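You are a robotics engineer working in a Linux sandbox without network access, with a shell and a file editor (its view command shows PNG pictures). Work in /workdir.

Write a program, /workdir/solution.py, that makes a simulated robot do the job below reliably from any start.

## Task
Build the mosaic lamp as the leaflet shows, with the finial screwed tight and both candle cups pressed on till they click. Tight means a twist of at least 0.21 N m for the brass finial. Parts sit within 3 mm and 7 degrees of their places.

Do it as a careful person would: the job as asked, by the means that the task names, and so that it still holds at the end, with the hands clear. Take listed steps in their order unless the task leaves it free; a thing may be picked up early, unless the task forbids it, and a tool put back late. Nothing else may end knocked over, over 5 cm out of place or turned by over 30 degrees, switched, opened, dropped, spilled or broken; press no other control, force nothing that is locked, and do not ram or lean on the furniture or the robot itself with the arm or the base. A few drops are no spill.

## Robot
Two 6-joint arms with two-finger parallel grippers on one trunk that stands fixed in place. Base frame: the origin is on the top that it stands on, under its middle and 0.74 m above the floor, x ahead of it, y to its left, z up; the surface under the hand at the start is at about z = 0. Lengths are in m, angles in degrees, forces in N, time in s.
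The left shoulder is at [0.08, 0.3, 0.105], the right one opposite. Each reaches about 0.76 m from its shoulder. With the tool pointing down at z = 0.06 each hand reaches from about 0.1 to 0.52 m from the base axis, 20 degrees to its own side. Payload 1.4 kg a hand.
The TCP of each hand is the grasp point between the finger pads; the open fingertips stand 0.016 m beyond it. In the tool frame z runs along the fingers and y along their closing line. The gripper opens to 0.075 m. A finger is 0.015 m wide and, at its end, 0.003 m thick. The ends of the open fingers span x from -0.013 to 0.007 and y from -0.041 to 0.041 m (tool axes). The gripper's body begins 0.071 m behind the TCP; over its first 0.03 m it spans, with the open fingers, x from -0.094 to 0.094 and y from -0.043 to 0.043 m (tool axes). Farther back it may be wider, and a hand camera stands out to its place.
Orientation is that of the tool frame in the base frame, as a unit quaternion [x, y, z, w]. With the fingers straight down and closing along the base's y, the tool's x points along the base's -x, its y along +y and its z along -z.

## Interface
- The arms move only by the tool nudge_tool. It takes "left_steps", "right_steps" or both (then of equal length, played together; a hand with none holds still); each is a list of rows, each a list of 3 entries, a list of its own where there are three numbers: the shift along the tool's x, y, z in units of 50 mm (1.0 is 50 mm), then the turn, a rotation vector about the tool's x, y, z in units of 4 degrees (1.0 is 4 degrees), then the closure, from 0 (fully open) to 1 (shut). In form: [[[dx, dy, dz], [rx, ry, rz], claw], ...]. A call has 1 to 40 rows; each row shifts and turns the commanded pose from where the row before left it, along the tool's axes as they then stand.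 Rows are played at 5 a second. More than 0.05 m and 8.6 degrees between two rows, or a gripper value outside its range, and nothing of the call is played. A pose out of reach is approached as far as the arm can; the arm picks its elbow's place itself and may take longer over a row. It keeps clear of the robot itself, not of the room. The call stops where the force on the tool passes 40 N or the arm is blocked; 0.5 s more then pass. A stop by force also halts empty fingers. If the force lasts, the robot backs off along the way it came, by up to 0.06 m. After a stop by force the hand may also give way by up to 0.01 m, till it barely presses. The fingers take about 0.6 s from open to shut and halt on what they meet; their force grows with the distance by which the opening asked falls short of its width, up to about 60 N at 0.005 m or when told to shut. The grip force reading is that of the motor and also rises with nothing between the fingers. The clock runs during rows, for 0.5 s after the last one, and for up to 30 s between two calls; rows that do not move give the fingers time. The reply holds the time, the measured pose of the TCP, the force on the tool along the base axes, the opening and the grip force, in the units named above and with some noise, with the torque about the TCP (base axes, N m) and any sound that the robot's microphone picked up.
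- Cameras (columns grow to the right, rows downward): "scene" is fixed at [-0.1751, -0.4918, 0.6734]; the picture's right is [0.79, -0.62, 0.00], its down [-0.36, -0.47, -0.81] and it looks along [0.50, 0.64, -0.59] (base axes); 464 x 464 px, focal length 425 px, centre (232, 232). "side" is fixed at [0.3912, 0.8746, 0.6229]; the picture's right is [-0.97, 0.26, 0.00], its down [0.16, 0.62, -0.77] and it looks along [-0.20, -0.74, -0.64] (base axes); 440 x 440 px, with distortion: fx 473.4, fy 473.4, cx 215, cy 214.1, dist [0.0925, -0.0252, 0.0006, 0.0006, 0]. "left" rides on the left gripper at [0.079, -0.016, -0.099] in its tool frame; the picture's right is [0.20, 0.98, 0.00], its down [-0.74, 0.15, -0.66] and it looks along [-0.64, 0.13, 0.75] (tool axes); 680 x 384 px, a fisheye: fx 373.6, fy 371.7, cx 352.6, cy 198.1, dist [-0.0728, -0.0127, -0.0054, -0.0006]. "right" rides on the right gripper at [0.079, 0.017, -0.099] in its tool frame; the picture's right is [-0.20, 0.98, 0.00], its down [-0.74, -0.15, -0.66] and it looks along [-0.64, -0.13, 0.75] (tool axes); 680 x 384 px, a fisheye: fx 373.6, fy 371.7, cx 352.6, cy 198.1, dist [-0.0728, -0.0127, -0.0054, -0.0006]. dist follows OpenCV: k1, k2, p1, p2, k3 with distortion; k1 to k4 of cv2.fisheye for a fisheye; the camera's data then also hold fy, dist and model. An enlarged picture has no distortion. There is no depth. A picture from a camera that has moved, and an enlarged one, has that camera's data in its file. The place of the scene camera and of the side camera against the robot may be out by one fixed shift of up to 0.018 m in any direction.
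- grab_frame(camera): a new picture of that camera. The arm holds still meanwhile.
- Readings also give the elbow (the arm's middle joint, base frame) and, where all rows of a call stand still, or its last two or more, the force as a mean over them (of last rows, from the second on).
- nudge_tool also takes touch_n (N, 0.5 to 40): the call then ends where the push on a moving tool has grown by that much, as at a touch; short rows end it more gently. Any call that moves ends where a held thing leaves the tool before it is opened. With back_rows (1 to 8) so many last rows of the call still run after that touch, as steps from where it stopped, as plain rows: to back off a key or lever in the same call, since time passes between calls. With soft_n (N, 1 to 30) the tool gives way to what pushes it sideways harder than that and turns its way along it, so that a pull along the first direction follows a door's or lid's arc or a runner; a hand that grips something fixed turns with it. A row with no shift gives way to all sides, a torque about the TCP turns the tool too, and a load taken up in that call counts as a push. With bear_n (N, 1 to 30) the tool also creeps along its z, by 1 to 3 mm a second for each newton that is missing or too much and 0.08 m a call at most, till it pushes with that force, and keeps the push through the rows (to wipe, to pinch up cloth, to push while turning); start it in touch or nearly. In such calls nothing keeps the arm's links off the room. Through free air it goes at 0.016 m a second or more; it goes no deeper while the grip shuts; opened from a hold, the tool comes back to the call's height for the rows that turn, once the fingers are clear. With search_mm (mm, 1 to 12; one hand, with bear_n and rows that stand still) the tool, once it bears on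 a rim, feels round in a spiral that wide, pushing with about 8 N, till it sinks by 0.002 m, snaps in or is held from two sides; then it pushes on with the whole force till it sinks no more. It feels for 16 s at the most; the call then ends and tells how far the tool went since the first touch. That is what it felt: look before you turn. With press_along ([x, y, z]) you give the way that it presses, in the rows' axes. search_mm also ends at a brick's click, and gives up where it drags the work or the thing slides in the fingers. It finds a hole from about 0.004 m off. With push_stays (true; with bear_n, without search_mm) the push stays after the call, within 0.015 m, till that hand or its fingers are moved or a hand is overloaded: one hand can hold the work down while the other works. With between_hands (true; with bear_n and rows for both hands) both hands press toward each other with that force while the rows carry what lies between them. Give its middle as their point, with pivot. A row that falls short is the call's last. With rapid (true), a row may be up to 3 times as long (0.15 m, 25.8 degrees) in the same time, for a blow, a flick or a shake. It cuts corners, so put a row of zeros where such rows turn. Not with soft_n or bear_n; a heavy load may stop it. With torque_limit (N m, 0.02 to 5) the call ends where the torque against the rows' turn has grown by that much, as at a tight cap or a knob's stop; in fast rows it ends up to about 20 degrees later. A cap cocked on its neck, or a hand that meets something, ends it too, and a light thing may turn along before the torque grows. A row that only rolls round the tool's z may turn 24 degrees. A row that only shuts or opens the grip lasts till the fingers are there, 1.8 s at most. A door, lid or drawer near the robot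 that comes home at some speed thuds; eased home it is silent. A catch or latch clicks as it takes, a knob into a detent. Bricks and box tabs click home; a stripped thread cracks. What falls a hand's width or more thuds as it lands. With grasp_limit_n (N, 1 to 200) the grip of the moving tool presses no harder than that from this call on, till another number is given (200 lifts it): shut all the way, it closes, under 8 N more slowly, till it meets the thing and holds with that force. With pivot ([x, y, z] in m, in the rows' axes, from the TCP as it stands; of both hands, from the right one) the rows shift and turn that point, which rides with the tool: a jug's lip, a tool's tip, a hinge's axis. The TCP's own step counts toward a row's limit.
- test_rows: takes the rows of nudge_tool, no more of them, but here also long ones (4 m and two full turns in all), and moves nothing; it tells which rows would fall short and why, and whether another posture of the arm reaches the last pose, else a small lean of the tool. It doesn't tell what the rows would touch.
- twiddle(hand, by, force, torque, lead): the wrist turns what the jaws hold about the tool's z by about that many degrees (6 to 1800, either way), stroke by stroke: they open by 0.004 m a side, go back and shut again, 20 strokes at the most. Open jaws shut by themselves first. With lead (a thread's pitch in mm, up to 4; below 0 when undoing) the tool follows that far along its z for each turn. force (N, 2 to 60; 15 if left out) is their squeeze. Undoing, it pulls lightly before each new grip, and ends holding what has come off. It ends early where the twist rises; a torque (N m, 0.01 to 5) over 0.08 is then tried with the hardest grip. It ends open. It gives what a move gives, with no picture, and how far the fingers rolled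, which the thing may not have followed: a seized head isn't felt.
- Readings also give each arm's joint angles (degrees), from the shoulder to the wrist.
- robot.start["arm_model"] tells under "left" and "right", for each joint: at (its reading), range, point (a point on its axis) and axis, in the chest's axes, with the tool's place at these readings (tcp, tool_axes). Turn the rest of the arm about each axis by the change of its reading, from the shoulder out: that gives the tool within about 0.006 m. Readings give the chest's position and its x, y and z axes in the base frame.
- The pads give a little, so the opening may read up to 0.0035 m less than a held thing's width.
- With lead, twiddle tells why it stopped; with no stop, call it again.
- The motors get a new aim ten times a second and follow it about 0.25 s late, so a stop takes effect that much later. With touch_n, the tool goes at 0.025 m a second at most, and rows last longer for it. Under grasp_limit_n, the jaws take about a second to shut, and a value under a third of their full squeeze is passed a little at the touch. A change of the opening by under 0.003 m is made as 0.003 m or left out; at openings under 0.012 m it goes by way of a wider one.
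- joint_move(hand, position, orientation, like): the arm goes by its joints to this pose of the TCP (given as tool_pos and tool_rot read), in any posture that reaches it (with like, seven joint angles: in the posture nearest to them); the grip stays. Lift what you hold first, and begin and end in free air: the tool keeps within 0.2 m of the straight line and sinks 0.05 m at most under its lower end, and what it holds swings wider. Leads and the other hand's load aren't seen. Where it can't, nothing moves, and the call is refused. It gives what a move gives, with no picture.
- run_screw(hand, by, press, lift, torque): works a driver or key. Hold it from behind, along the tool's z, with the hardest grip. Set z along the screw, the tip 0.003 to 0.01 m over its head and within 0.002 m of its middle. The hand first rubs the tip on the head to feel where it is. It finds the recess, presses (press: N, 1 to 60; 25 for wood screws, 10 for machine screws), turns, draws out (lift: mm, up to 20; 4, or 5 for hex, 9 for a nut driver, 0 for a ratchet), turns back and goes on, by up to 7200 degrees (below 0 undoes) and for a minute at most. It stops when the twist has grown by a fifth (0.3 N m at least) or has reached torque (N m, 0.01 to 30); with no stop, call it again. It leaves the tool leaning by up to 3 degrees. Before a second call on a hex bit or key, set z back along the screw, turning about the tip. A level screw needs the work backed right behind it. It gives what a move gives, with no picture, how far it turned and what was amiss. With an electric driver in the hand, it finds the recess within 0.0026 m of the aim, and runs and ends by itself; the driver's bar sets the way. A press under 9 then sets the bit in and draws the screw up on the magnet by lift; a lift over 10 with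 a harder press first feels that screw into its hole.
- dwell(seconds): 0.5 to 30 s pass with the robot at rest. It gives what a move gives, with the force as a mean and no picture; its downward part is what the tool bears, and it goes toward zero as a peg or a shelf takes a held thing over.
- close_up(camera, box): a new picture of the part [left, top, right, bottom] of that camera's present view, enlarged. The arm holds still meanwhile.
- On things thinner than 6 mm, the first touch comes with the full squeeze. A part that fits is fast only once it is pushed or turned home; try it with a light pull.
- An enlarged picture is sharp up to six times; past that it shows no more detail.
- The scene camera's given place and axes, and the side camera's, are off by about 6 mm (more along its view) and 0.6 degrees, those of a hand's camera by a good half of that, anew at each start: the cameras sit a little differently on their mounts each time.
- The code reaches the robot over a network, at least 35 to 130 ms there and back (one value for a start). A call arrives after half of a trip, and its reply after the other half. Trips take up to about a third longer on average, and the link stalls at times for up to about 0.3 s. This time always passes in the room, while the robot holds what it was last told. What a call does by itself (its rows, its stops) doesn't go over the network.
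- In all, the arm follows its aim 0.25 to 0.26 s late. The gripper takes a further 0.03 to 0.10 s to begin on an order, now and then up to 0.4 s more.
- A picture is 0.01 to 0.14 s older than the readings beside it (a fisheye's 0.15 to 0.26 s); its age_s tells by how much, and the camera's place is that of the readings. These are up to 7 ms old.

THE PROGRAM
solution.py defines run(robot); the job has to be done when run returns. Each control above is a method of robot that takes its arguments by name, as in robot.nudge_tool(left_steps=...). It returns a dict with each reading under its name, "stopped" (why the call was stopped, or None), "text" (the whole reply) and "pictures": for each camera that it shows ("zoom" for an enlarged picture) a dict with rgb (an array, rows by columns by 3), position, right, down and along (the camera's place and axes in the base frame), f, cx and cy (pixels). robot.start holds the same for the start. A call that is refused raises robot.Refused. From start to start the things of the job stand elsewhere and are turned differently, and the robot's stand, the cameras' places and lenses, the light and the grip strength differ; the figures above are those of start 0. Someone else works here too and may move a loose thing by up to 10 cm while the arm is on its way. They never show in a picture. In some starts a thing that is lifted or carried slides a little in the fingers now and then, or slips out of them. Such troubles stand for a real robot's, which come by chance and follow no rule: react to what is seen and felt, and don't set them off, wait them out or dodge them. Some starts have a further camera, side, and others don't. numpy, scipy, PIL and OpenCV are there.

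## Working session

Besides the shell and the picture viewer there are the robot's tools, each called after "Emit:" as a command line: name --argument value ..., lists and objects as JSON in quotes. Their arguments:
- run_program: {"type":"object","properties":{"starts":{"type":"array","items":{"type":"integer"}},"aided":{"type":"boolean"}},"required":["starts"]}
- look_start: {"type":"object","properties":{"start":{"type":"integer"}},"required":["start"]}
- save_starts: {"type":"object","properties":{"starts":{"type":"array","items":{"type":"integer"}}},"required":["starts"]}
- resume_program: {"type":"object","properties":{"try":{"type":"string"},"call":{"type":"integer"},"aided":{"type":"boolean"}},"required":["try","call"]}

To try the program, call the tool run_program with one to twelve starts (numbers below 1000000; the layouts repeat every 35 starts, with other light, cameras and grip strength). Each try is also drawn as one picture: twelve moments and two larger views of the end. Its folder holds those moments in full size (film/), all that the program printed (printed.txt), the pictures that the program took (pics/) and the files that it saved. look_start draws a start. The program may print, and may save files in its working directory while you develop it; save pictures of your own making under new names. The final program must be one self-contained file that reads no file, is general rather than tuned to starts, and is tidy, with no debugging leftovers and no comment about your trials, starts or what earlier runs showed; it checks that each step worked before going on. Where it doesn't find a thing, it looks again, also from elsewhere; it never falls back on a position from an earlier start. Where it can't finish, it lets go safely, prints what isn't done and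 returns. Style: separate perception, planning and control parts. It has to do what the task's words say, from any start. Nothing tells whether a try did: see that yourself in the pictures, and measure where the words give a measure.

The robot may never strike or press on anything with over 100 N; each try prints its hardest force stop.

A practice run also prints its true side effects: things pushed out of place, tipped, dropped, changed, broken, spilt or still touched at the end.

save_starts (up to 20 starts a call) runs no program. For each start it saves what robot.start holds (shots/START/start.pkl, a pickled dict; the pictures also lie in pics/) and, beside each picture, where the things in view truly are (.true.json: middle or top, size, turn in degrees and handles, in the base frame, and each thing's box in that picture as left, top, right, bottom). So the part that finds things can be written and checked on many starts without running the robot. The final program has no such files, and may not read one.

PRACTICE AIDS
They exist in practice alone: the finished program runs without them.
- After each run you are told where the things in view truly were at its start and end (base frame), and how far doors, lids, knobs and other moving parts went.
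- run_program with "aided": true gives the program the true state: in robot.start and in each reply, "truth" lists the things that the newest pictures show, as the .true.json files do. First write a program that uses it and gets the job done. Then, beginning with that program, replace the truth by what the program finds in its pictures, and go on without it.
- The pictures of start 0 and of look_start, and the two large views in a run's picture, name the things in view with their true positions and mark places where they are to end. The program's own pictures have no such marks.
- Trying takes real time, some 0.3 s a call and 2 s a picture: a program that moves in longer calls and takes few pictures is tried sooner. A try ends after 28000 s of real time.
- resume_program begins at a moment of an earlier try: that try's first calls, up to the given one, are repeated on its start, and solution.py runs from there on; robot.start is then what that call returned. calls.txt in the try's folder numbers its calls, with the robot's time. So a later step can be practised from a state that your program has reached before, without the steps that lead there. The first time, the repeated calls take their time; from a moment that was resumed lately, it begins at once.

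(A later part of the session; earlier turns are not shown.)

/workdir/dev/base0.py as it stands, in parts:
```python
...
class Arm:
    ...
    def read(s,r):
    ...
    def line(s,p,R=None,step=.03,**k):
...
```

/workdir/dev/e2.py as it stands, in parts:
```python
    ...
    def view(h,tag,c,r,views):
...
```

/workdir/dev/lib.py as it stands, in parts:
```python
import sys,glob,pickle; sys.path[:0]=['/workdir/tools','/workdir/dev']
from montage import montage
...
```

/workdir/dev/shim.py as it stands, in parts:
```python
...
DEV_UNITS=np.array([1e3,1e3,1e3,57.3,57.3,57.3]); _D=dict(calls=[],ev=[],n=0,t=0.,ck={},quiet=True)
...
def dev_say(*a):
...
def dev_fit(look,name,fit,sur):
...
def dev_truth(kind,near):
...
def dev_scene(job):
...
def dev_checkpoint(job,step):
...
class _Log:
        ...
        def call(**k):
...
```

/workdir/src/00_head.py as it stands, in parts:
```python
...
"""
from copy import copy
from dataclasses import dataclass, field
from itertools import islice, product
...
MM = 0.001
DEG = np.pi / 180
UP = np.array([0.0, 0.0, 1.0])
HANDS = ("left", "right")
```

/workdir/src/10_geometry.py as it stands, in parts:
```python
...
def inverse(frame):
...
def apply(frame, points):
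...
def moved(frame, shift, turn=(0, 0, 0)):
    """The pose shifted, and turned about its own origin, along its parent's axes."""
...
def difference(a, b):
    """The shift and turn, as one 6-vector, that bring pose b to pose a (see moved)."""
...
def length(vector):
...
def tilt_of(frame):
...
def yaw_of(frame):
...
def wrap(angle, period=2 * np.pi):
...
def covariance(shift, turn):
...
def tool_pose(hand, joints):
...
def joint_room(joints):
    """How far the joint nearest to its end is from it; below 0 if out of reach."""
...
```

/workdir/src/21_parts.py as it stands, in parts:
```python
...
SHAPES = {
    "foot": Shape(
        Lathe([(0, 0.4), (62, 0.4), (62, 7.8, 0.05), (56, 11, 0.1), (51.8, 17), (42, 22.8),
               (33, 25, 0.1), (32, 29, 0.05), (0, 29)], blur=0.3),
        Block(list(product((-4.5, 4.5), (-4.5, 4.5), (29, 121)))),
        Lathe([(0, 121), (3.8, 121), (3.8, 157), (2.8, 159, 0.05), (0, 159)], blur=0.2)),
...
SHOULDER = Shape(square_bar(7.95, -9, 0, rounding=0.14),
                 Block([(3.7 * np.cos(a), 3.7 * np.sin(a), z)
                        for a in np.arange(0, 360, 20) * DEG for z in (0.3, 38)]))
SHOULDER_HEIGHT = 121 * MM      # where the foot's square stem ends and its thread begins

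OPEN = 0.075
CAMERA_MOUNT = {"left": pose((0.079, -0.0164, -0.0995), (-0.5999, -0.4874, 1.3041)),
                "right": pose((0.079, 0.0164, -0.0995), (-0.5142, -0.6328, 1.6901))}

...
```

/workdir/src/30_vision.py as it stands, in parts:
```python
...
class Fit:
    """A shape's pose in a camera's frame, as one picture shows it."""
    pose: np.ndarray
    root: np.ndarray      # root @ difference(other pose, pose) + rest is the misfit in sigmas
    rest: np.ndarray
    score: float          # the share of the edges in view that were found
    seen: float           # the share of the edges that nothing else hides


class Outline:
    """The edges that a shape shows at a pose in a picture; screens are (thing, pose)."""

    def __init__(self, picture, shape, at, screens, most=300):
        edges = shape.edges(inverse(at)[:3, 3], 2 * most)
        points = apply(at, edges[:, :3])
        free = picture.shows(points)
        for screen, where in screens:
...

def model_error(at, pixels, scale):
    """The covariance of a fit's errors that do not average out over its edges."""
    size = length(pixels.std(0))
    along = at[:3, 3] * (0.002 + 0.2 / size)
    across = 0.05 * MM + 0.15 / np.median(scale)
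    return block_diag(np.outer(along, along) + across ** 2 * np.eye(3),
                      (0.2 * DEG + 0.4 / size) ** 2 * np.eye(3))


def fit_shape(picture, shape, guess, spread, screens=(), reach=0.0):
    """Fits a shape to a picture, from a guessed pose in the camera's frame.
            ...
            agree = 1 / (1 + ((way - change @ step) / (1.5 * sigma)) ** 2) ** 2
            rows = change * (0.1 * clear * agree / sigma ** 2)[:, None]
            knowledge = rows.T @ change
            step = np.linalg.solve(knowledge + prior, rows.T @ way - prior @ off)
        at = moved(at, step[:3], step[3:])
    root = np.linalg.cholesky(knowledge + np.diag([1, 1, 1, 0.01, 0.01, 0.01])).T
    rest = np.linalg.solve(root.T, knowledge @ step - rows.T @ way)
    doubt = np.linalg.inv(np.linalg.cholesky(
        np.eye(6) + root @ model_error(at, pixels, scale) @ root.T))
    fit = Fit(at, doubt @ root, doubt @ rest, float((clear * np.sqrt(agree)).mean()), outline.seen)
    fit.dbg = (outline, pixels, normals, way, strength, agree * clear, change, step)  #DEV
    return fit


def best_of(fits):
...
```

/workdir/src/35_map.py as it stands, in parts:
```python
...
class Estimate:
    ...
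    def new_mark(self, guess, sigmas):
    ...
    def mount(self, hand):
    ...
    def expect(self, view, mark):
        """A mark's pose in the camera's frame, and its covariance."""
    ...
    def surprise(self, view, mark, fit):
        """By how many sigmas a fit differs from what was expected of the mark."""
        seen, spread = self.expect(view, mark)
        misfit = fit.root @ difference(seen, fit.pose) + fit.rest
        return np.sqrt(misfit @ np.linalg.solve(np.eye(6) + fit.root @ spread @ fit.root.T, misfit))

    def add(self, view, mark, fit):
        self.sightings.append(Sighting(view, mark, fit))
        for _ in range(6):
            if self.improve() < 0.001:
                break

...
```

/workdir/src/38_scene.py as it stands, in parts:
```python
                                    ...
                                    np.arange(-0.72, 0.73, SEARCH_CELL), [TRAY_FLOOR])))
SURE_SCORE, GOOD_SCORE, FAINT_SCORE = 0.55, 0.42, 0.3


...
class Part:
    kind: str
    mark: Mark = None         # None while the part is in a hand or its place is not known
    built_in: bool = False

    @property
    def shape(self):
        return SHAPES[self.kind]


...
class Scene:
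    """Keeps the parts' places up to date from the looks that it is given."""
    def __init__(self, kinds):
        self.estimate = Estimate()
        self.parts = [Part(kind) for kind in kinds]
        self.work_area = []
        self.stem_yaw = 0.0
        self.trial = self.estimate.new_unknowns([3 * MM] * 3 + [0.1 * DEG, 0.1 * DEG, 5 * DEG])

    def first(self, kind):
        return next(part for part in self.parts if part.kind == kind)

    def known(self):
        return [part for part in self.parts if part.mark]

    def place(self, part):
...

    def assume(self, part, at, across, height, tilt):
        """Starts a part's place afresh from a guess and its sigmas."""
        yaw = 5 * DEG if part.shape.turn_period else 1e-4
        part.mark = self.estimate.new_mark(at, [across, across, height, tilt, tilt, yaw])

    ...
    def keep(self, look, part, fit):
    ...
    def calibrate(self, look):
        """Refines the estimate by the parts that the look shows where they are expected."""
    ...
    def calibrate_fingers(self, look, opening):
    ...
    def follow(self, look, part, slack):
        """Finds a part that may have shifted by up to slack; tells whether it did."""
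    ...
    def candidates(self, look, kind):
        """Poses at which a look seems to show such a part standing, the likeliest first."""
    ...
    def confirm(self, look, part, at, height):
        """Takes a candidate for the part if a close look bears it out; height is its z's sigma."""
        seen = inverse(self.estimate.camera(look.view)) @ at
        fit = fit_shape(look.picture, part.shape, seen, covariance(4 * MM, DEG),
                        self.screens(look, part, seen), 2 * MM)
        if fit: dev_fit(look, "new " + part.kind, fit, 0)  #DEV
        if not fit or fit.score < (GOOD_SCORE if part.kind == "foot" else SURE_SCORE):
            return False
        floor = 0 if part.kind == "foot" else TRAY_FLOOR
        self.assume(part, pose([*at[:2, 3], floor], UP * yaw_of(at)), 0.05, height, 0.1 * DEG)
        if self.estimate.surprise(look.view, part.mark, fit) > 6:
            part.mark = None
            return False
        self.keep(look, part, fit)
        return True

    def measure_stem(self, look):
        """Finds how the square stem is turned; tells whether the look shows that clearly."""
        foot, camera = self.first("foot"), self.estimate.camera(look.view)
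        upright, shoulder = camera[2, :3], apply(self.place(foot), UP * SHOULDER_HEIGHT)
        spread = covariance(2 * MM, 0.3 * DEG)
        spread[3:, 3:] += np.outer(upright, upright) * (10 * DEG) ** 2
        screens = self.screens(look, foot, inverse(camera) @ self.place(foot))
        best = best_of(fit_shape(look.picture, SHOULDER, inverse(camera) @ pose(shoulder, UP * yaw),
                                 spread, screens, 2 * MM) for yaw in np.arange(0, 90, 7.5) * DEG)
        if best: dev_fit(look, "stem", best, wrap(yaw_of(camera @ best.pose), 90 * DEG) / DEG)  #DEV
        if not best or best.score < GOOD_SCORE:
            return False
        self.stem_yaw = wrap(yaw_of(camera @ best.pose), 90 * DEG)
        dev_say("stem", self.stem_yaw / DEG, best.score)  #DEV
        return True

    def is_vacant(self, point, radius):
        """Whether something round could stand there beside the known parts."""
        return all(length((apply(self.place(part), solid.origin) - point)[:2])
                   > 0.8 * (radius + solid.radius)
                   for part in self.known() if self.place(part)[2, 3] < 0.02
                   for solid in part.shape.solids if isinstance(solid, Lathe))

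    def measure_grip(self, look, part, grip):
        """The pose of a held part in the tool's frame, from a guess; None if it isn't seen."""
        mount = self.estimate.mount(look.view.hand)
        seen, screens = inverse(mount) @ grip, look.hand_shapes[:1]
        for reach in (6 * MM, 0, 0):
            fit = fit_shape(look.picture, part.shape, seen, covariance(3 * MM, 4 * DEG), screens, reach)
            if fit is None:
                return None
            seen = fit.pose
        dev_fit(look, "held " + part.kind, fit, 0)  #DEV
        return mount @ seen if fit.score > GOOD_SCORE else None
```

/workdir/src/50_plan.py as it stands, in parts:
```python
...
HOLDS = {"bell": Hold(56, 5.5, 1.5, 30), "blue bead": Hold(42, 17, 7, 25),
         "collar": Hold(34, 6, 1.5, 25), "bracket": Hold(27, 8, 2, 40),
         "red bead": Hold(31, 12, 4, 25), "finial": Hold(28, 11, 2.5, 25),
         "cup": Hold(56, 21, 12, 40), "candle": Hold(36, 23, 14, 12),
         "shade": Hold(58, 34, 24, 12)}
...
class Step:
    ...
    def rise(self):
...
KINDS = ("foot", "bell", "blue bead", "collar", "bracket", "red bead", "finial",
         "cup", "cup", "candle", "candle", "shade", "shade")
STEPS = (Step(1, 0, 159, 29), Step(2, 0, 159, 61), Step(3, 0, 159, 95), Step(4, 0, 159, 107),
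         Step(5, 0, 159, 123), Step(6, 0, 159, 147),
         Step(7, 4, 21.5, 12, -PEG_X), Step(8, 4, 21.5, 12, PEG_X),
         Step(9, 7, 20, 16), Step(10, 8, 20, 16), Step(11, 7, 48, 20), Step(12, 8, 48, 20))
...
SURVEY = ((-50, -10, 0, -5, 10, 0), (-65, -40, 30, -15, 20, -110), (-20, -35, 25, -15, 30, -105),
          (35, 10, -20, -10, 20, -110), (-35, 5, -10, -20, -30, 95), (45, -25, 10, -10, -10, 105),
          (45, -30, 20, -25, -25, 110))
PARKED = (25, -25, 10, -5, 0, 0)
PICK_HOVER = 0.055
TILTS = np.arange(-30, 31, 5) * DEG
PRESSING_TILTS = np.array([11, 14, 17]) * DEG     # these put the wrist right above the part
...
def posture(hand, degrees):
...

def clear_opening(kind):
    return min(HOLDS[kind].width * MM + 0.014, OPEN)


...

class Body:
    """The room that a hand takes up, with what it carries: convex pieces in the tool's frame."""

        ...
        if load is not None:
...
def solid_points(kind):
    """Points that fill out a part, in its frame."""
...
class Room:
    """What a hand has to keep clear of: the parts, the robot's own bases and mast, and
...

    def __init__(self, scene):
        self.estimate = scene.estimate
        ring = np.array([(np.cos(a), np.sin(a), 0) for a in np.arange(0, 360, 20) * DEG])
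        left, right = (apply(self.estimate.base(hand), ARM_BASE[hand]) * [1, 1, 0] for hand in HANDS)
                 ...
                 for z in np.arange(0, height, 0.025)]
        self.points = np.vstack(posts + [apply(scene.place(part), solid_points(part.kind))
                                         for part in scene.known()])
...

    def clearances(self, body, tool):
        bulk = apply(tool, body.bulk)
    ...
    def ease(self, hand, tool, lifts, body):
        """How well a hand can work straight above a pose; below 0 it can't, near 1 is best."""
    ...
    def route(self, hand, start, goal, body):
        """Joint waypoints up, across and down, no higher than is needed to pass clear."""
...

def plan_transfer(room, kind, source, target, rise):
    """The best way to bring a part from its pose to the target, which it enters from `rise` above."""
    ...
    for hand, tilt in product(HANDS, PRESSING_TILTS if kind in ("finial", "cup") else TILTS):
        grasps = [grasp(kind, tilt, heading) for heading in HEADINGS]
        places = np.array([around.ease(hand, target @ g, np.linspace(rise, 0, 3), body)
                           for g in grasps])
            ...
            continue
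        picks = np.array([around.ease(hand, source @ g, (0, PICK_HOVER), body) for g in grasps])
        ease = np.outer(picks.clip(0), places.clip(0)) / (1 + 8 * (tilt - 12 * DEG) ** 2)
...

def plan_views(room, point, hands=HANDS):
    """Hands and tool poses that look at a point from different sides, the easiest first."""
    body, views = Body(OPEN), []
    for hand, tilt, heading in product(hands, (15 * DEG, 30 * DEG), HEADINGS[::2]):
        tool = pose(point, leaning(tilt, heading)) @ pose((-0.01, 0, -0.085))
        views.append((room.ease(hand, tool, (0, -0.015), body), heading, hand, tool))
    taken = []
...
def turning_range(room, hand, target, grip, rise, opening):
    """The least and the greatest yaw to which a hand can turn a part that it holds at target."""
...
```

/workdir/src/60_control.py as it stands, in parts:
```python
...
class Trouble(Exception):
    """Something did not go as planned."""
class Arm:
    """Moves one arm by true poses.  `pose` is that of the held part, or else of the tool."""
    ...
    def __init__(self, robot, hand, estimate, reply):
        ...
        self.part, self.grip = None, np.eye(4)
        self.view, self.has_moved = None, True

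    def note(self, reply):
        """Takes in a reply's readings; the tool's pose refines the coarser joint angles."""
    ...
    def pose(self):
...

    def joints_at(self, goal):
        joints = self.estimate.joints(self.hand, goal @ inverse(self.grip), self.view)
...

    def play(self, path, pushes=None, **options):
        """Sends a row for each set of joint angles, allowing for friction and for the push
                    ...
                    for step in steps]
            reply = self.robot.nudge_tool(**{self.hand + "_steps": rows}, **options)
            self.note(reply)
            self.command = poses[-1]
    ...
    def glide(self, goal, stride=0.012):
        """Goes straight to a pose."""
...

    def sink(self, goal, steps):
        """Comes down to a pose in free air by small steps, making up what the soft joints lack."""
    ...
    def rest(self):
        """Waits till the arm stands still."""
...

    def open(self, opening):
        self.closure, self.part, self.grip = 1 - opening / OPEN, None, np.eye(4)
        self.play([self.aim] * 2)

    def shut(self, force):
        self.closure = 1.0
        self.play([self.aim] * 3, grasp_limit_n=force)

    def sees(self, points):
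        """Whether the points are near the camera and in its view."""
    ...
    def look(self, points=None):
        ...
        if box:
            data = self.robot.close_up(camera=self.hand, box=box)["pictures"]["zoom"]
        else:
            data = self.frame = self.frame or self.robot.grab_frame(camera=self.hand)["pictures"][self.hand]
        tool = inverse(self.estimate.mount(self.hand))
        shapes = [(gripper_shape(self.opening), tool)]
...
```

```bash
cd /workdir && cp -r src src_v1 && python3 - <<'EOF'
import re
def sub(f,a,b,n=1):
    s=open('src/'+f).read(); assert s.count(a)>=1,(f,a); open('src/'+f,'w').write(s.replace(a,b) if n==0 else s.replace(a,b,n))
def between(f,a,b,new):
    s=open('src/'+f).read(); i=s.index(a); j=s.index(b,i) if b else len(s); open('src/'+f,'w').write(s[:i]+new+s[j:])
# ---- vision
sub('30_vision.py','''    seen: float           # the share of the edges that nothing else hides
''','''    seen: float           # the share of the edges that nothing else hides

    def blend(self, guess, spread):
        """The likeliest pose, given a guess and its covariance too, and by how many sigmas
        the fit differs from that guess."""
        misfit = self.root @ difference(guess, self.pose) + self.rest
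        weighed = np.linalg.solve(np.eye(6) + self.root @ spread @ self.root.T, misfit)
        return (moved(guess, *(-spread @ self.root.T @ weighed).reshape(2, 3)),
                np.sqrt(misfit @ weighed))
''')
sub('30_vision.py','def model_error(at, pixels, scale):','def model_error(at, pixels, scale, blur):')
sub('30_vision.py','(0.002 + 0.2 / size)','(0.002 + (0.2 + 0.5 * blur.mean()) / size)')
sub('30_vision.py','model_error(at, pixels, scale) @','model_error(at, pixels, scale, blur) @')
between('35_map.py','''        seen, spread = self.expect(view, mark)
        misfit''','    def add(','''        return fit.blend(*self.expect(view, mark))[1]

''')
# ---- scene
sub('38_scene.py','''    built_in: bool = False
''','''    home: Mark = None         # where it was first seen
    built_in: bool = False
''')
sub('38_scene.py','''        self.parts = [Part(kind) for kind in kinds]
        self.work_area = []
        self.stem_yaw = 0.0
''','''        self.parts = [Part(kind, built_in=kind == "foot") for kind in kinds]
        self.foot = self.parts[kinds.index("foot")]
        self.work_area = []       # points between which nothing but the parts stands
        self.obstacles = []       # points at which the fingers met something unknown
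        self.stem_yaw = 0.0
''')
between('38_scene.py','    def first(self','    def known','')
sub('38_scene.py','''            part.mark = None
            return False
        self.keep(look, part, fit)
''','''            part.mark = None
            return False
        part.home = part.home or part.mark
        self.keep(look, part, fit)
''')
between('38_scene.py','    def measure_stem','    def is_vacant','''    def measure_stem(self, look):
        """How clearly a look shows the square stem, as a score, and how the stem is turned."""
        foot, camera = self.place(self.foot), self.estimate.camera(look.view)
        upright, shoulder = camera[2, :3], apply(foot, UP * SHOULDER_HEIGHT)
        spread = covariance(2 * MM, 0.3 * DEG)
        spread[3:, 3:] += np.outer(upright, upright) * (10 * DEG) ** 2
        screens = self.screens(look, self.foot, inverse(camera) @ foot)
        best = best_of(fit_shape(look.picture, SHOULDER, inverse(camera) @ pose(shoulder, UP * yaw),
                                 spread, screens, 2 * MM) for yaw in np.arange(0, 90, 7.5) * DEG)
        if best: dev_fit(look, "stem", best, 0); dev_say("stem", wrap(yaw_of(camera @ best.pose), 90 * DEG) / DEG, best.score)  #DEV
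        return (best.score, wrap(yaw_of(camera @ best.pose), 90 * DEG)) if best else (0.0, 0.0)

''')
between('38_scene.py','    def measure_grip',None,'''    def measure_grip(self, look, part, grip):
        """The pose of a held part in the tool's frame, given the last known one, from which
        it may have slid down or swung round the fingers' line.  None if it isn't seen."""
        def fit_from(guess):
            for reach in (6 * MM, 0, 0):
                fit = fit_shape(look.picture, part.shape, guess, covariance(3 * MM, 4 * DEG),
                                look.hand_shapes[:1], reach)
                guess = fit.pose if fit else guess
            return fit

        tool = inverse(self.estimate.mount(look.view.hand))
        fit = fit_from(tool @ grip)
        if not fit or fit.score < CLEAR_SCORE:
            swung = (pose(PAD_MIDDLE, (0, swing * DEG, 0)) @ pose(-PAD_MIDDLE) @ grip
                     for swing in (-20, -10, 0, 10, 20))
            other = best_of(fit_from(tool @ guess @ pose(-UP * slide * MM))
                            for guess, slide in product(swung, (0, 8)))
            if other and other.score > (fit.score + 0.06 if fit else 0):
                fit = other
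        if fit: dev_fit(look, "held " + part.kind, fit, 0)  #DEV
        if not fit or fit.score < GOOD_SCORE:
            return None
        axes = block_diag(tool[:3, :3], tool[:3, :3]) * GRIP_SIGMAS
        seen, surprise = fit.blend(tool @ grip, axes @ axes.T)
        dev_say("raw grip", difference(inverse(tool) @ fit.pose, grip) * DEV_UNITS, fit.score, float(surprise))  #DEV
        if surprise > 3.5:
            seen = fit.blend(tool @ grip, surprise ** 2 * axes @ axes.T)[0]
        return inverse(tool) @ seen


''')
sub('38_scene.py','SURE_SCORE, GOOD_SCORE, FAINT_SCORE = 0.55, 0.42, 0.3\n','''CLEAR_SCORE, SURE_SCORE, GOOD_SCORE, FAINT_SCORE = 0.78, 0.53, 0.42, 0.3
GRIP_SIGMAS = np.array([0.9 * MM, 0.4 * MM, 0.9 * MM, 0.6 * DEG, 1.5 * DEG, 1.0 * DEG])
''')
sub('21_parts.py','OPEN = 0.075\n','OPEN = 0.075\nPAD_MIDDLE = UP * 8 * MM\n')
# ---- plan
sub('50_plan.py','''    def __init__(self, scene):
        self.estimate = scene.estimate
''','''    def __init__(self, scene, without=None):
        self.estimate = scene.estimate
''')
between('50_plan.py','        self.points = np.vstack(posts','    def clearances','''        parts = [apply(scene.place(part), solid_points(part.kind))
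                 for part in scene.known() if part is not without]
        self.points = np.vstack(posts + parts + scene.obstacles)
        self.outward = ring
        self.border = (np.reshape(scene.work_area, (-1, 3)) @ ring.T).max(0, initial=-1)

''')
between('50_plan.py','def plan_transfer','        grasps = [','''def plan_transfer(room, kind, tilts, source, lift, target, rise):
    """The best way to lift a part off its source and to bring it down from `rise` above its
    target, with one of these tilts; None if there is no way."""
    body, shape, best = Body(clear_opening(kind)), SHAPES[kind], None
    for hand, tilt in product(HANDS, tilts):
''')
sub('50_plan.py','around.ease','room.ease',0)
sub('50_plan.py','(0, PICK_HOVER), body','(0, lift), body')
sub('50_plan.py','def plan_views','''def plan_setting_down(room, hand, kind, grip, spots):
    """The spots on which a hand can set down what it holds, the easiest first; each is
    given as the part's pose there."""
    body, choices = Body(clear_opening(kind), apply(grip, SHAPES[kind].hull)), []
    for spot in spots:
        turned = [moved(spot, 0, UP * yaw)
                  for yaw in np.arange(0, 2 * np.pi, SHAPES[kind].turn_period or 10 * DEG)]
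        eases = [room.ease(hand, at @ inverse(grip), (2 * MM, SET_HOVER), body) for at in turned]
        choices.append((max(eases), turned[np.argmax(eases)]))
    return [at for ease, at in sorted(choices, key=lambda choice: -choice[0]) if ease > 0]


def plan_views''')
sub('50_plan.py','PICK_HOVER = 0.055\nTILTS = np.arange(-30, 31, 5)','PICK_HOVER, SET_HOVER = 0.055, 0.025\nTILTS = np.arange(-35, 36, 5)')
sub('50_plan.py','def clear_opening','''def tilts_for(kind):
    return PRESSING_TILTS if kind in ("finial", "cup") else TILTS


def clear_opening''')
sub('50_plan.py','def plan_views(room, point, hands=HANDS)','def plan_views(room, point)'); sub('50_plan.py','product(hands, (15','product(HANDS, (15')
sub('00_head.py','from copy import copy\n','')
# ---- control
sub('60_control.py','self.view, self.has_moved = None, True','self.view, self.frame, self.has_moved = None, None, True')
sub('60_control.py','''            reply = self.robot.nudge_tool(**{self.hand + "_steps": rows}, **options)
''','''            reply = self.call("nudge_tool", **{self.hand + "_steps": rows}, **options)
''')
sub('60_control.py','self.robot.close_up(camera','self.call("close_up", camera')
sub('60_control.py','''            data = self.frame = self.frame or self.robot.grab_frame(camera=self.hand)["pictures"][self.hand]
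''','''            self.frame = self.frame or self.call("grab_frame", camera=self.hand)
            data = self.frame["pictures"][self.hand]
''')
sub('60_control.py','    def note(self','''    def call(self, control, **arguments):
        try:
            return getattr(self.robot, control)(**arguments)
        except self.robot.Refused as refusal:
            raise Trouble(f"the robot refused a call: {refusal}") from refusal

    def note(self''')
sub('60_control.py','''    def open(self, opening):
        self.closure, self.part, self.grip = 1 - opening / OPEN, None, np.eye(4)
        self.play([self.aim] * 2)
''','''    def open(self, opening):
        self.closure = 1 - opening / OPEN
        self.play([self.aim] * 2)

    def release(self):
        opening, self.part, self.grip = clear_opening(self.part.kind), None, np.eye(4)
        self.open(opening)
''')
EOF
cat > src/65_skills.py <<'EOF'
# ======================================================================================
# Control: joining a held part to the lamp
# ======================================================================================

SEATED = 1.2 * MM
LOOSE_HEIGHT = {"finial": 9 * MM, "cup": 6.8 * MM}    # over its seat, when just set on
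THREAD_LENGTH, THREAD_PITCH = 7.6 * MM, 1.25 * MM
TIGHTENING_TWIST = 1.45 * 0.21                        # N m: what is asked, with a margin


def height_over(arm, target):
    return arm.pose[2, 3] - target[2, 3]


def under_part(arm, target):
    """The target, shifted to right under the held part."""
    return moved(target, (arm.pose - target)[:3, 3] * [1, 1, 0])


def lower(arm, target):
    """Lowers the held part till it is at the target or meets something; gives its height."""
    stroke, aim = 9 * MM, np.inf
    while SEATED < height_over(arm, target) < aim + 3.5 * MM:
        aim = max(height_over(arm, target) - stroke, -2.5 * MM)
        arm.glide(moved(target, UP * aim), stroke / 3)
        stroke = 14 * MM
    dev_say("lowered", difference(arm.pose, target) * DEV_UNITS, arm.force)  #DEV
    return height_over(arm, target)


def draw_off(arm, height):
    """Lifts the held part by light pulls; tells whether it came along all the way."""
    start = arm.pose
    while (risen := height_over(arm, start)) < height - 3 * MM:
        arm.glide(moved(start, UP * (risen + 7 * MM)), 3 * MM)
        dev_say("drawn", difference(arm.pose, start) * DEV_UNITS, arm.force)  #DEV
        if height_over(arm, start) < risen + 3 * MM:
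            arm.glide(moved(start, UP * risen))
            return False
    return True


def feel_round(arm, middle, radius):
    """Spirals out and back, with a little twist if the part is not round."""
    swing = 5 * DEG if arm.part.shape.turn_period else 0
    arm.play([arm.joints_at(moved(
        middle, radius * np.sin(np.pi * s) ** 0.5 * np.array([np.cos(19 * s), np.sin(19 * s), 0]),
        UP * swing * np.sin(2 * np.pi * s))) for s in np.linspace(0, 1, 25)[1:]])
    dev_say("felt", difference(arm.pose, middle) * DEV_UNITS, arm.force)  #DEV


def slide_on(arm, target):
    """Slides the held part down to the target, feeling round where it catches."""
    height = lower(arm, target)
    for radius in (1.8 * MM, 3.2 * MM, 4.5 * MM):
        if height_over(arm, target) > SEATED:
            feel_round(arm, moved(target, UP * (height - 4 * MM)), radius)
            if height_over(arm, target) < height - 2 * MM:
                height = lower(arm, target)
    if height_over(arm, target) > 2 * SEATED:
        raise Trouble(f"the {arm.part.kind} does not go down")


def press_home(arm, target):
    """Presses a cup that sits on its peg harder and harder, till it clicks."""
    def press(forces):
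        joints = arm.joints_at(moved(target, UP * height_over(arm, target)))
        arm.play([joints] * len(forces), np.outer(forces, (0, 0, -1, 0, 0, 0)))
        dev_say("press", forces[-1], difference(arm.pose, target) * DEV_UNITS, arm.force, dev_truth("cup", target))  #DEV
        return "snap" in arm.heard or "click" in arm.heard

    target, arm.heard = under_part(arm, target), ""
    for force in range(6, 28, 3):
        if press([force - 2, force - 1, force]):
            break
        if force >= 15 and height_over(arm, target) > LOOSE_HEIGHT["cup"]:
            break
    if not press(np.linspace(force, 0, 5)[1:]):
        raise Trouble("the cup did not click")


class Screwing:
    """Screws down the held finial, which sits on its thread, by strokes between two yaws."""

    def __init__(self, arm, target, yaws):
        self.arm, self.target = arm, under_part(arm, target)
        self.last_yaw, self.first_yaw = yaws
        self.yaw, self.height = 0.0, height_over(arm, target)

    def turn(self, yaw, step=7 * DEG, push=0.0, **options):
        """Turns the hand about the stem; tells whether it got all the way."""
        yaws = np.linspace(self.yaw, yaw, 2 + int(abs(yaw - self.yaw) / step))[1:]
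        poses = [moved(self.target, UP * self.height, UP * angle) for angle in yaws]
        arrived = self.arm.play([self.arm.joints_at(at) for at in poses],
                                np.tile((0, 0, -push, 0, 0, 0), (len(poses), 1)), **options)
        middle = (self.yaw + yaw) / 2
        self.yaw = yaw if arrived else middle + wrap(self.yaw_as_read() - middle)
        return arrived

    def yaw_as_read(self):
        return yaw_of(inverse(self.target) @ self.arm.pose)

    def relax(self):
        """Takes the strain off the finial."""
        self.turn(self.yaw + wrap(self.yaw_as_read() - self.yaw))

    def swing_back(self, yaw):
        self.arm.open(HOLDS["finial"].width * MM + 0.01)
        self.turn(yaw)

    def run_down(self):
        """Turns the finial with a light grip till it meets its seat."""
        stroke = (self.first_yaw - self.last_yaw) / (2 * np.pi)
        self.turn(self.first_yaw, push=1)
        for _ in range(int((THREAD_LENGTH / THREAD_PITCH + 3) / stroke)):
            self.arm.shut(8)
            is_free = self.turn(self.last_yaw, push=2, torque_limit=0.12)
            dev_say("turned", is_free, self.height / MM, difference(self.arm.pose, self.target)[:3] / MM, self.arm.moment[2], self.arm.opening, dev_truth("finial", self.target))  #DEV
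            if height_over(self.arm, self.target) > LOOSE_HEIGHT["finial"] + SEATED:
                raise Trouble("the finial does not take its thread")
            sunk = THREAD_PITCH * (self.first_yaw - self.yaw) / (2 * np.pi)
            self.height = max(min(self.height, THREAD_LENGTH) - sunk, 0)
            if not is_free and (self.height < 1.5 * MM or sunk < 0.1 * MM):
                return
            self.swing_back(self.first_yaw)
        raise Trouble("the finial does not come to its seat")

    def twists(self, count):
        """Turns on by small steps, and gives the twist that is read after each."""
        for _ in range(count):
            self.turn(self.yaw - 3 * DEG, 1.1 * DEG, push=2 * (self.arm.closure == 1))
            dev_say("twist", self.arm.moment[2], wrap(self.yaw_as_read() - self.yaw) / DEG, self.arm.opening, dev_truth("finial", self.target)[3:], dev_truth("bracket", self.target)[3:], dev_truth("foot", self.target))  #DEV
            yield self.arm.moment[2]

    def tighten(self):
        """Draws the finial tight with a hard grip, allowing for the wrist's own friction."""
        steps = min(int((self.first_yaw - self.last_yaw) / (3 * DEG)), 30)
        for force in (45, 60, 60):
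            self.swing_back((self.first_yaw + self.last_yaw + 3 * DEG * steps) / 2)
            friction, twists = np.mean(list(self.twists(6))[1:]), []
            self.arm.shut(force)
            for twist in self.twists(steps - 6):
                twists.append(twist - friction)
                if sum(twists[-3:]) / 3 > TIGHTENING_TWIST:
                    return self.relax()
            self.relax()
        raise Trouble("the finial does not draw tight")


EOF
cat > src/80_job.py <<'EOF'
# ======================================================================================
# The job
# ======================================================================================

ATTEMPTS = 8


class Job:
    def __init__(self, robot):
        self.scene = Scene(KINDS)
        reply = robot.dwell(seconds=1.0)
        self.arms = {hand: Arm(robot, hand, self.scene.estimate, reply) for hand in HANDS}
        self.arm = self.arms["left"]      # the arm at work; the other one keeps out of its way

    # ---- getting about ----

    def go(self, hand, joints):
        """Brings an arm to a posture over whatever is in the way, the other arm parked."""
        for other in self.arms.values():
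            if other.hand != hand:
                self.park(other)
        self.arm = self.arms[hand]
        self.travel(self.arm, joints)

    def travel(self, arm, joints):
        load = apply(arm.grip, arm.part.shape.hull) if arm.part else None
        arm.view, arm.trim = None, arm.trim / 2
        arm.follow(Room(self.scene).route(arm.hand, arm.aim, joints, Body(arm.opening, load)),
                   0.025 if arm.part else 0.04)

    def park(self, arm):
        if abs(arm.aim - posture(arm.hand, PARKED)).max() > 3 * DEG:
            self.travel(arm, posture(arm.hand, PARKED))

    def hover(self, hand, tool, height=0.0):
        joints = self.scene.estimate.joints(hand, moved(tool, UP * height))
        if joint_room(joints) < -DEG:
            raise Trouble(f"a pose is out of the {hand} arm's reach")
        self.go(hand, joints)

    # ---- finding the parts ----

    def scan(self, parts, height):
        """Looks for parts from where the arm is, checking each find in a close-up."""
        scene, look = self.scene, self.arm.look()
        scene.calibrate(look)
        failed = set()
        for part in parts:
            if part.mark or part.kind in failed:
                continue
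            if not any(scene.confirm(self.arm.look(apply(at, part.shape.hull)), part, at, height)
                       for at in scene.candidates(look, part.kind)[:2]):
                failed.add(part.kind)
        return look

    def survey(self):
        """Looks the table over with both hands, finding the parts and calibrating the arms."""
        scene, looks = self.scene, []
        for hand in HANDS:
            for number, degrees in enumerate(SURVEY):
                self.go(hand, posture(hand, degrees))
                if number < 3:
                    scene.calibrate_fingers(self.arm.look(), self.arm.opening)
                looks.append(self.scan(scene.parts, 0.5 * MM))
        for look in looks:
            scene.calibrate(look)
        scene.work_area = [scene.place(part)[:3, 3] for part in scene.known()]
        dev_scene(self)  #DEV

    def search(self, part):
        """Looks for a part from where the arm is, and then from all over."""
        part.mark = None
        self.scan([part], 3 * MM)
        outlooks = plan_search(Room(self.scene), self.arm.hand)
        while outlooks and not part.mark:
            self.go(*outlooks.pop(0))
            self.scan([part], 3 * MM)
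        if not part.mark:
            raise Trouble(f"the {part.kind} is nowhere to be seen")
        self.scene.work_area.append(self.scene.place(part)[:3, 3])
        dev_say("found", self.scene.place(part)[:3, 3] / MM)  #DEV

    def close_ups(self, points):
        """Gives close-ups of points: from where the arm is if it sees them, then from elsewhere."""
        if self.arm.sees(points):
            yield self.arm.look(points)
        for hand, tool in islice(plan_views(Room(self.scene), points.mean(0)), 3):
            self.hover(hand, tool)
            self.scene.calibrate(self.arm.look())
            yield self.arm.look(points)

    def find_lamp(self):
        """Finds the foot anew, and with it all that is built on it."""
        scene = self.scene
        before = scene.foot.mark and scene.place(scene.foot)
        self.search(scene.foot)
        for part in scene.known():
            if part.built_in and part is not scene.foot:
                shift = (scene.place(scene.foot) - before)[:3, 3] * [1, 1, 0]
                scene.assume(part, moved(scene.place(part), shift), 2 * MM, MM, 0.5 * DEG)

    def measure_stem(self):
        shoulder = self.scene.place(self.scene.foot) @ pose(UP * SHOULDER_HEIGHT)
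        score, yaw = 0.0, 0.0
        for look in self.close_ups(apply(shoulder, SHOULDER.solids[0].hull)):
            score, yaw = max((score, yaw), self.scene.measure_stem(look))
            if score > CLEAR_SCORE:
                break
        if score < GOOD_SCORE:
            raise Trouble("the square stem is not to be made out")
        self.scene.stem_yaw = yaw

    def target(self, step):
        """The upright pose in which a step's part is to rest."""
        base = self.scene.place(self.scene.parts[step.base])
        return pose(apply(base, np.array([step.x, 0, step.entry]) * MM) - UP * step.rise,
                    UP * (self.scene.stem_yaw + 90 * DEG))

    # ---- taking a part ----

    def take(self, part, hand, tool, height):
        """Grasps a part with the tool at this pose, after a last look from a height above."""
        scene, expected = self.scene, self.scene.place(part)
        self.hover(hand, tool, height)
        arm = self.arm
        if not scene.follow(arm.look(apply(expected, part.shape.hull)), part, 4 * MM):
            part.mark = None
            raise Trouble(f"the {part.kind} is not where it was")
        shift, turn = difference(scene.place(part), expected).reshape(2, 3)
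        tool = moved(tool, shift, UP * turn[2])
        arm.open(clear_opening(part.kind))
        arm.sink(moved(tool, UP * 4 * MM), 2)
        arm.glide(tool, 3 * MM)
        if height_over(arm, tool) > 4 * MM:
            scene.obstacles.append(beside_fingertips(tool, arm.opening))
            raise Trouble(f"the fingers met something beside the {part.kind}")
        arm.shut(HOLDS[part.kind].force)
        grip, part.mark = inverse(arm.tool) @ scene.place(part), None
        dev_say("shut", arm.opening, difference(arm.tool, tool) * DEV_UNITS)  #DEV
        if abs(arm.opening - HOLDS[part.kind].width * MM + 2 * MM) > 5 * MM:
            raise Trouble(f"the fingers did not close on the {part.kind}")
        grip[1, 3] = 0
        arm.part, arm.grip = part, grip

    def take_anyhow(self, part, tilts, height):
        """Grasps a part in the easiest way, with no regard to where it goes."""
        at = self.scene.place(part)
        plan = plan_transfer(Room(self.scene, part), part.kind, tilts, at, height, at, height)
        if plan is None:
            raise Trouble(f"no hand can reach the {part.kind}")
        dev_say("anyhow", part.kind, *plan.dbg)  #DEV
        self.take(part, plan.hand, plan.place, height)

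    def plan(self, step, source):
        part = self.scene.parts[step.part]
        return plan_transfer(Room(self.scene, part), part.kind, tilts_for(part.kind),
                             source, PICK_HOVER, self.target(step), step.hover)

    def set_aside(self, step):
        """Sets the held part down where a part has stood, and from where it can be built in."""
        scene, arm, part = self.scene, self.arm, self.arm.part
        spots = plan_setting_down(Room(scene), arm.hand, part.kind, arm.grip, scene.free_spots(part))
        if not spots:
            raise Trouble(f"there is no room to set the {part.kind} down")
        spot = next((spot for spot in spots if self.plan(step, spot)), spots[0])
        dev_say("aside", spot[:3, 3] / MM)  #DEV
        self.hover(arm.hand, spot @ inverse(arm.grip), SET_HOVER)
        arm.sink(moved(spot, UP * 0.012), 2)
        lower(arm, moved(spot, -UP * 2 * MM))
        scene.assume(part, under_part(arm, spot), 2 * MM, MM, 0.3 * DEG)
        self.let_go(PICK_HOVER)

    def fetch(self, step):
        """Brings a step's part from the table to above its place, by way of a new grip if need be."""
        scene, part = self.scene, self.scene.parts[step.part]
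        plan = self.plan(step, scene.place(part))
        if plan is None:
            self.take_anyhow(part, TILTS, PICK_HOVER)
            self.arm.glide(moved(self.arm.pose, UP * PICK_HOVER))
            self.set_aside(step)
            plan = self.plan(step, scene.place(part))
        if plan is None:
            raise Trouble(f"no hand can bring the {part.kind} to its place")
        dev_say("plan", part.kind, *plan.dbg)  #DEV
        self.take(part, plan.hand, plan.pick, PICK_HOVER)
        self.arm.glide(moved(self.arm.pose, UP * PICK_HOVER))
        self.hover(plan.hand, plan.place, step.hover)

    # ---- putting it in its place ----

    def line_up(self, step):
        """Looks at the held part above its base, to learn just where the two are."""
        scene, arm, part = self.scene, self.arm, self.arm.part
        base = scene.parts[step.base]
        before = self.target(step)  #DEV
        if base.kind == "bracket":
            seat = self.target(next(other for other in STEPS if other.part == step.base))
            scene.assume(base, pose(seat[:3, 3], UP * yaw_of(scene.place(base))),
                         0.5 * MM, 0.4 * MM, 0.2 * DEG)
        overview = arm.look()
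        scene.calibrate(overview)
        look = arm.look(np.vstack([apply(at, part.shape.solids[0].hull)
                                   for at in (arm.pose, self.target(step))]))
        grip = scene.measure_grip(look, part, arm.grip)
        if grip is None:
            raise Trouble(f"the {part.kind} does not sit in the fingers as it should")
        dev_say("grip", difference(grip, arm.grip) * DEV_UNITS, "opening", arm.opening)  #DEV
        arm.grip = grip
        scene.follow(look, base, MM)
        dev_say("base", base in look.sighted, [p.kind for p in overview.sighted if p.built_in], (self.target(step) - before)[:3, 3] / MM, "from foot", (self.target(step) - scene.place(scene.foot))[:3, 3] / MM)  #DEV
        if not any(seen.built_in for seen in overview.sighted | look.sighted):
            raise Trouble("the lamp is not where it was")

    def seat(self, step):
        """The step's target, turned as nearly like the held part as its shape allows."""
        target, held = self.target(step), self.arm.pose
        period = self.arm.part.shape.turn_period
        turn = wrap(yaw_of(target) - yaw_of(held), period) if period else 0
        return pose(target[:3, 3], UP * (yaw_of(held) + turn))

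    def join(self, step):
        """Brings the held part home, from above its place or from part of the way."""
        arm, kind = self.arm, self.arm.part.kind
        if height_over(arm, self.target(step)) > step.rise + 5 * MM:
            self.line_up(step)
            arm.sink(moved(self.seat(step), UP * (step.rise + 3 * MM)), 4)
            dev_say("above", difference(arm.pose, moved(self.seat(step), UP * (step.rise + 3 * MM))) * DEV_UNITS)  #DEV
        seat = self.seat(step)
        slide_on(arm, moved(seat, UP * LOOSE_HEIGHT.get(kind, 0)))
        if kind == "cup":
            press_home(arm, seat)
        elif kind == "finial":
            screwing = Screwing(arm, seat, turning_range(
                Room(self.scene), arm.hand, seat, arm.grip, step.rise, clear_opening(kind)))
            screwing.run_down()
            screwing.tighten()

    def let_go(self, rise):
        """Opens the fingers and draws the hand straight up."""
        if self.arm.part:
            self.arm.release()
        self.arm.rise(rise)
        self.arm.open(OPEN)

    def find_on_lamp(self, step, height=0.0):
        """Looks for a step's part about this high over its seat; a second look follows
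        where the first one leaves a doubt.  Tells whether it rests in its place."""
        scene, part = self.scene, self.scene.parts[step.part]
        guess, sightings = moved(self.target(step), UP * height), 0
        scene.assume(part, guess, 1.5 * MM, 4 * MM, 3 * DEG)
        for look in self.close_ups(apply(guess, part.shape.hull)):
            sightings += scene.follow(look, part, 2 * MM)
            scene.calibrate(look)
            dev_say("placed", sightings, difference(scene.place(part), self.target(step)) * DEV_UNITS, dev_truth(part.kind, guess))  #DEV
            if sightings == 2 or sightings and self.is_seated(step):
                break
        if not sightings:
            part.mark = None
        return self.is_seated(step)

    def is_seated(self, step):
        part = self.scene.parts[step.part]
        if not part.mark:
            return False
        at = inverse(self.target(step)) @ self.scene.place(part)
        return max(length(at[:2, 3]), abs(at[2, 3])) < 2.8 * MM and tilt_of(at) < 4.5 * DEG

    def leave(self, step):
        """Lets go of the part on the lamp; tells whether it rests in its place."""
        height = height_over(self.arm, self.target(step))
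        self.let_go(step.hover - height)
        return self.find_on_lamp(step, height if height > 4 * MM else 0.0)

    def true_up(self, step):
        """Turns the bracket to the middle of its play on the square stem."""
        part = self.scene.parts[step.part]
        for _ in range(2):
            skew = wrap(yaw_of(self.scene.place(part)) - yaw_of(self.target(step)), np.pi)
            if abs(skew) > 1.3 * DEG:
                self.take_anyhow(part, TILTS, step.hover)
                self.arm.glide(under_part(self.arm, self.seat(step)))
                if not self.leave(step):
                    raise Trouble(f"the {part.kind} did not stay in its place")

    # ---- a step as a whole ----

    def build(self, step):
        """One attempt at a step, from wherever its part is now."""
        scene, part = self.scene, self.scene.parts[step.part]
        if not scene.foot.mark:
            self.find_lamp()
        if not self.arm.part:
            if self.is_seated(step) and part.kind != "finial":
                return
            if part.kind == "bracket":
                self.measure_stem()
            if not part.mark:
                self.search(part)
            if height_of(scene.place(part)) < 0.02:
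                self.fetch(step)
            else:
                height = max(step.hover - (scene.place(part) - self.target(step))[2, 3], SET_HOVER)
                self.take_anyhow(part, tilts_for(part.kind), height)
                draw_off(self.arm, height)
        self.join(step)
        if not self.leave(step):
            raise Trouble(f"the {part.kind} does not rest in its place")
        if part.kind == "bracket":
            self.true_up(step)

    def recover(self, step, afresh):
        """Gets clear after a failed attempt.  With afresh, a held part goes back on the table."""
        arm, part = self.arm, self.scene.parts[step.part]
        offset = (arm.pose - self.target(step))[:3, 3] if self.scene.foot.mark else np.ones(3)
        is_over_lamp = length(offset[:2]) < 0.03
        if not arm.part:
            if arm.closure:
                arm.open(clear_opening(part.kind))
                self.let_go(step.hover + HOLDS[part.kind].pinch * MM - offset[2]
                            if is_over_lamp else PICK_HOVER)
            if is_over_lamp and not part.mark:
                self.find_on_lamp(step)
        elif is_over_lamp and not draw_off(arm, step.hover - offset[2]):
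            self.leave(step)
        elif afresh or not is_over_lamp:
            self.set_aside(step)
            self.find_lamp()

    def carry_out(self, step):
        for attempt in range(ATTEMPTS):
            try:
                if attempt:
                    self.recover(step, afresh=attempt % 2 == 0)
                self.build(step)
                self.scene.parts[step.part].built_in = True
                return
            except Trouble as trouble:
                print(f"Attempt {attempt + 1} at the {KINDS[step.part]} failed: {trouble}.")
                dev_say("TROUBLE", trouble, dev_truth(KINDS[step.part], self.arm.tool))  #DEV
        self.recover(step, afresh=True)
        raise Trouble(f"the {KINDS[step.part]} cannot be built in")

    def withdraw(self):
        """Brings the hands clear; what is still held is first set down where it is."""
        if self.arm.part:
            lower(self.arm, moved(self.arm.pose, -UP * self.arm.pose[2, 3]))
            self.let_go(PICK_HOVER)
        for arm in self.arms.values():
            self.park(arm)


def run(robot):
    job = Job(robot)
    try:
        job.survey()
        for step in STEPS:
            dev_checkpoint(job, step)  #DEV
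            job.carry_out(step)
        print("The lamp is built.")
    except Trouble as trouble:
        missing = ", ".join(part.kind for part in job.scene.parts if not part.built_in)
        print(f"Stopped, as {trouble}.  Not built in: {missing}.")
    try:
        job.withdraw()
    except Trouble as trouble:
        print(f"The hands are not parked, as {trouble}.")
EOF
python3 - <<'EOF'
import os; os.chdir('/workdir')
open('dev/ed.py','w').write('''
def sub(f,a,b,n=1):
    s=open('/workdir/src/'+f).read(); assert s.count(a)>=1,(f,a); open('/workdir/src/'+f,'w').write(s.replace(a,b) if n==0 else s.replace(a,b,n))
def between(f,a,b,new):
    s=open('/workdir/src/'+f).read(); i=s.index(a); j=s.index(b,i) if b else len(s); open('/workdir/src/'+f,'w').write(s[:i]+new+s[j:])
''')
exec(open('dev/ed.py').read())
sub('80_job.py','height_of(scene.place(part)) < 0.02','scene.is_on_table(part)')
sub('38_scene.py','for part in self.known() if self.place(part)[2, 3] < 0.02','for part in self.known() if self.is_on_table(part)')
sub('38_scene.py','    def assume(self','''    def is_on_table(self, part):
        return self.place(part)[2, 3] < 0.02

    def assume(self''')
sub('38_scene.py','    def measure_grip','''    def free_spots(self, part):
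        """Poses at which parts have stood, and that now have room for this one."""
        owners = [part] if part.shape.turn_period else self.parts
        spots = [self.estimate.place(owner.home) for owner in owners if owner.home]
        return [spot for spot in spots if self.is_vacant(spot[:3, 3], part.shape.solids[0].radius)]

    def measure_grip''')
sub('50_plan.py','class Body:','''def beside_fingertips(tool, opening):
    """Points on a level arc at each fingertip."""
    tips, across = apply(tool, UP * 16 * MM), tool[:3, 1] * (opening / 2 + 2 * MM)
    return np.array([tips + side * apply(pose(turn=UP * angle), across)
                     for side in (-1, 1) for angle in np.arange(-30, 31, 10) * DEG])


class Body:''')
sub('50_plan.py','def plan_views','''def plan_search(room, first_hand):
    """Hands and postures that look the table over and are clear of all that stands on it."""
    outlooks = [(hand, posture(hand, np.add(degrees, (aside, 0, 0, 0, 0, 0))))
                for aside in (0, 12) for hand in sorted(HANDS, key=lambda hand: hand != first_hand)
                for degrees in SURVEY]
    return [(hand, joints) for hand, joints in outlooks
            if min(room.clearances(Body(OPEN), room.estimate.tool(hand, joints))) > 0.01]


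def plan_views''')
sub('60_control.py','    def sink(self','''    def rise(self, height):
        """Goes straight up, by this height or as far as the arm can."""
        for lift in np.arange(height, 0, -5 * MM):
            goal = moved(self.pose, UP * lift)
            if self.reaches(goal):
                return self.glide(goal)

    def sink(self''')
between('60_control.py','    def joints_at','    def play','''    def reaches(self, goal):
        joints = self.estimate.joints(self.hand, goal @ inverse(self.grip), self.view)
        return joint_room(joints) > -1.5 * DEG

    def joints_at(self, goal):
        if not self.reaches(goal):
            raise Trouble(f"a pose is out of the {self.hand} arm's reach")
        return self.estimate.joints(self.hand, goal @ inverse(self.grip), self.view)

''')
EOF
cat > dev/t_s.py <<'EOF'
exec(open('dev/lib.py').read())
for d in SURVEY+(PARKED,): print(d,(tool_pose('left',posture('left',d))[:3,3]/MM).round())
EOF
python3 dev/t_s.py
```

```text
(-50, -10, 0, -5, 10, 0) [226. 147. 226.]
(-65, -40, 30, -15, 20, -110) [225. 172. 219.]
(-20, -35, 25, -15, 30, -105) [282. 347. 249.]
(35, 10, -20, -10, 20, -110) [320. 599. 269.]
(-35, 5, -10, -20, -30, 95) [292. -10. 273.]
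(45, -25, 10, -10, -10, 105) [278. 418. 262.]
(45, -30, 20, -25, -25, 110) [313. 401. 274.]
(25, -25, 10, -5, 0, 0) [214. 372. 225.]
```

```bash
cd /workdir && python3 - <<'EOF'
exec(open('dev/ed.py').read())
sub('80_job.py','if is_over_lamp and not part.mark:','if (is_over_lamp or afresh) and self.scene.foot.mark and not part.mark:')
EOF
cat > dev/x_old.py <<'EOF'

def dev_patch(job,k):
    sc=job.scene
    for p in sc.parts[:k+1]: p.built_in=True
    for a in job.arms.values(): a.has_moved=True
    if not hasattr(sc,'foot'):
        sc.foot=sc.parts[0]; sc.obstacles=[]
        for p,w in zip(sc.parts[:7],sc.work_area): p.home=sc.estimate.new_mark(pose(w),[1e-4]*6)
        for p in sc.parts[7:]: p.home=p.mark
EOF
cat > dev/x_go.py <<'EOF'

def dev_resume(job,k):
    dev_patch(job,k)
    for step in STEPS[k:]:
        dev_checkpoint(job, step)
        job.carry_out(step)
    job.withdraw()
EOF
cat > dev/x_strip.py <<'EOF'

TIGHTENING_TWIST=3
def dev_resume(job,k):
    dev_patch(job,k); step=STEPS[5]; part=job.scene.parts[6]; part.built_in=False
    job.build(step)
EOF
python3 tools/build.py resume 010_start7 6 dev/x_old.py dev/x_strip.py
```

```text
resume at call 361
2007 lines
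```

Emit:
resume_program --try "010_start7" --call 361 --aided true

```text
start 7: the program ran to its end; ended at 761 s after 107 calls; force stops 0; side effects: none; picture: runs/012_start7/film.png
truly, at the start (base frame, m): brass bell middle [0.385, 0.52, 0.02], turned -90.0 degrees; blue eye bead middle [0.235, 0.44, 0.021], turned -90.0 degrees; brass collar middle [0.385, 0.36, 0.01], turned -90.0 degrees; two-armed bracket middle [0.31, 0.445, 0.016], turned -90.0 degrees; red bead middle [0.235, 0.525, 0.016], turned -90.0 degrees; votive candle middle [0.303, -0.038, 0.02], turned -90.0 degrees; mosaic shade middle [0.385, -0.039, 0.039], turned -90.0 degrees; votive candle middle [0.289, -0.09, 0.02], turned -177.0 degrees; mosaic shade middle [0.384, -0.149, 0.039], turned -90.0 degrees; brass finial middle [0.235, 0.36, 0.024], turned 90.0 degrees; candle cup middle [0.223, -0.038, 0.018], turned 90.0 degrees; candle cup middle [0.222, -0.148, 0.018], turned 90.0 degrees; orange napkin middle [0.369, -0.317, 0.018], its own corners [[0.377, -0.298, 0.001], [0.471, -0.343, 0.001], [0.281, -0.307, 0.04], [0.233, -0.303, 0.001]], 22% lying open; lamp foot middle [0.335, 0.18, 0.08], turned -90.0 degrees; green stem tray middle [0.31, 0.445, 0.007], turned -90.0 degrees; lamp leaflet middle [0.551, 0.152, 0.133], turned -91.0 degrees
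truly, at the end (base frame, m): brass bell middle [0.33, 0.186, 0.046], turned -167.0 degrees; blue eye bead middle [0.331, 0.186, 0.079], turned -178.0 degrees; brass collar middle [0.33, 0.186, 0.102], turned -129.0 degrees; two-armed bracket middle [0.331, 0.186, 0.12], turned 68.0 degrees; red bead middle [0.331, 0.187, 0.136], turned 148.0 degrees; votive candle middle [0.303, -0.038, 0.02], turned -90.0 degrees; mosaic shade middle [0.385, -0.039, 0.039], turned -90.0 degrees; votive candle middle [0.289, -0.09, 0.02], turned -177.0 degrees; mosaic shade middle [0.384, -0.149, 0.039], turned -90.0 degrees; brass finial middle [0.331, 0.186, 0.167], turned 5.0 degrees; candle cup middle [0.223, -0.038, 0.018], turned 90.0 degrees; candle cup middle [0.222, -0.148, 0.018], turned 90.0 degrees; lamp foot middle [0.331, 0.186, 0.08], turned -107.0 degrees; lamp leaflet middle [0.551, 0.152, 0.133], turned -91.0 degrees; orange napkin middle [0.369, -0.317, 0.018], its own corners [[0.377, -0.298, 0.001], [0.471, -0.343, 0.001], [0.281, -0.307, 0.04], [0.233, -0.303, 0.001]], 22% lying open; green shade tray middle [0.305, -0.093, 0.007], turned -90.0 degrees
 self.arm.play([self.arm.joints_at(at) for at in poses],
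                            np.tile((0, 0, -push, 0, 0, 0), (len(poses), 1)), **options)
  File "solution.py", line 1333, in play
    raise Trouble("the part slipped out of the fingers")
<run_path>.Trouble: the part slipped out of the fingers
 | real 284 s
```

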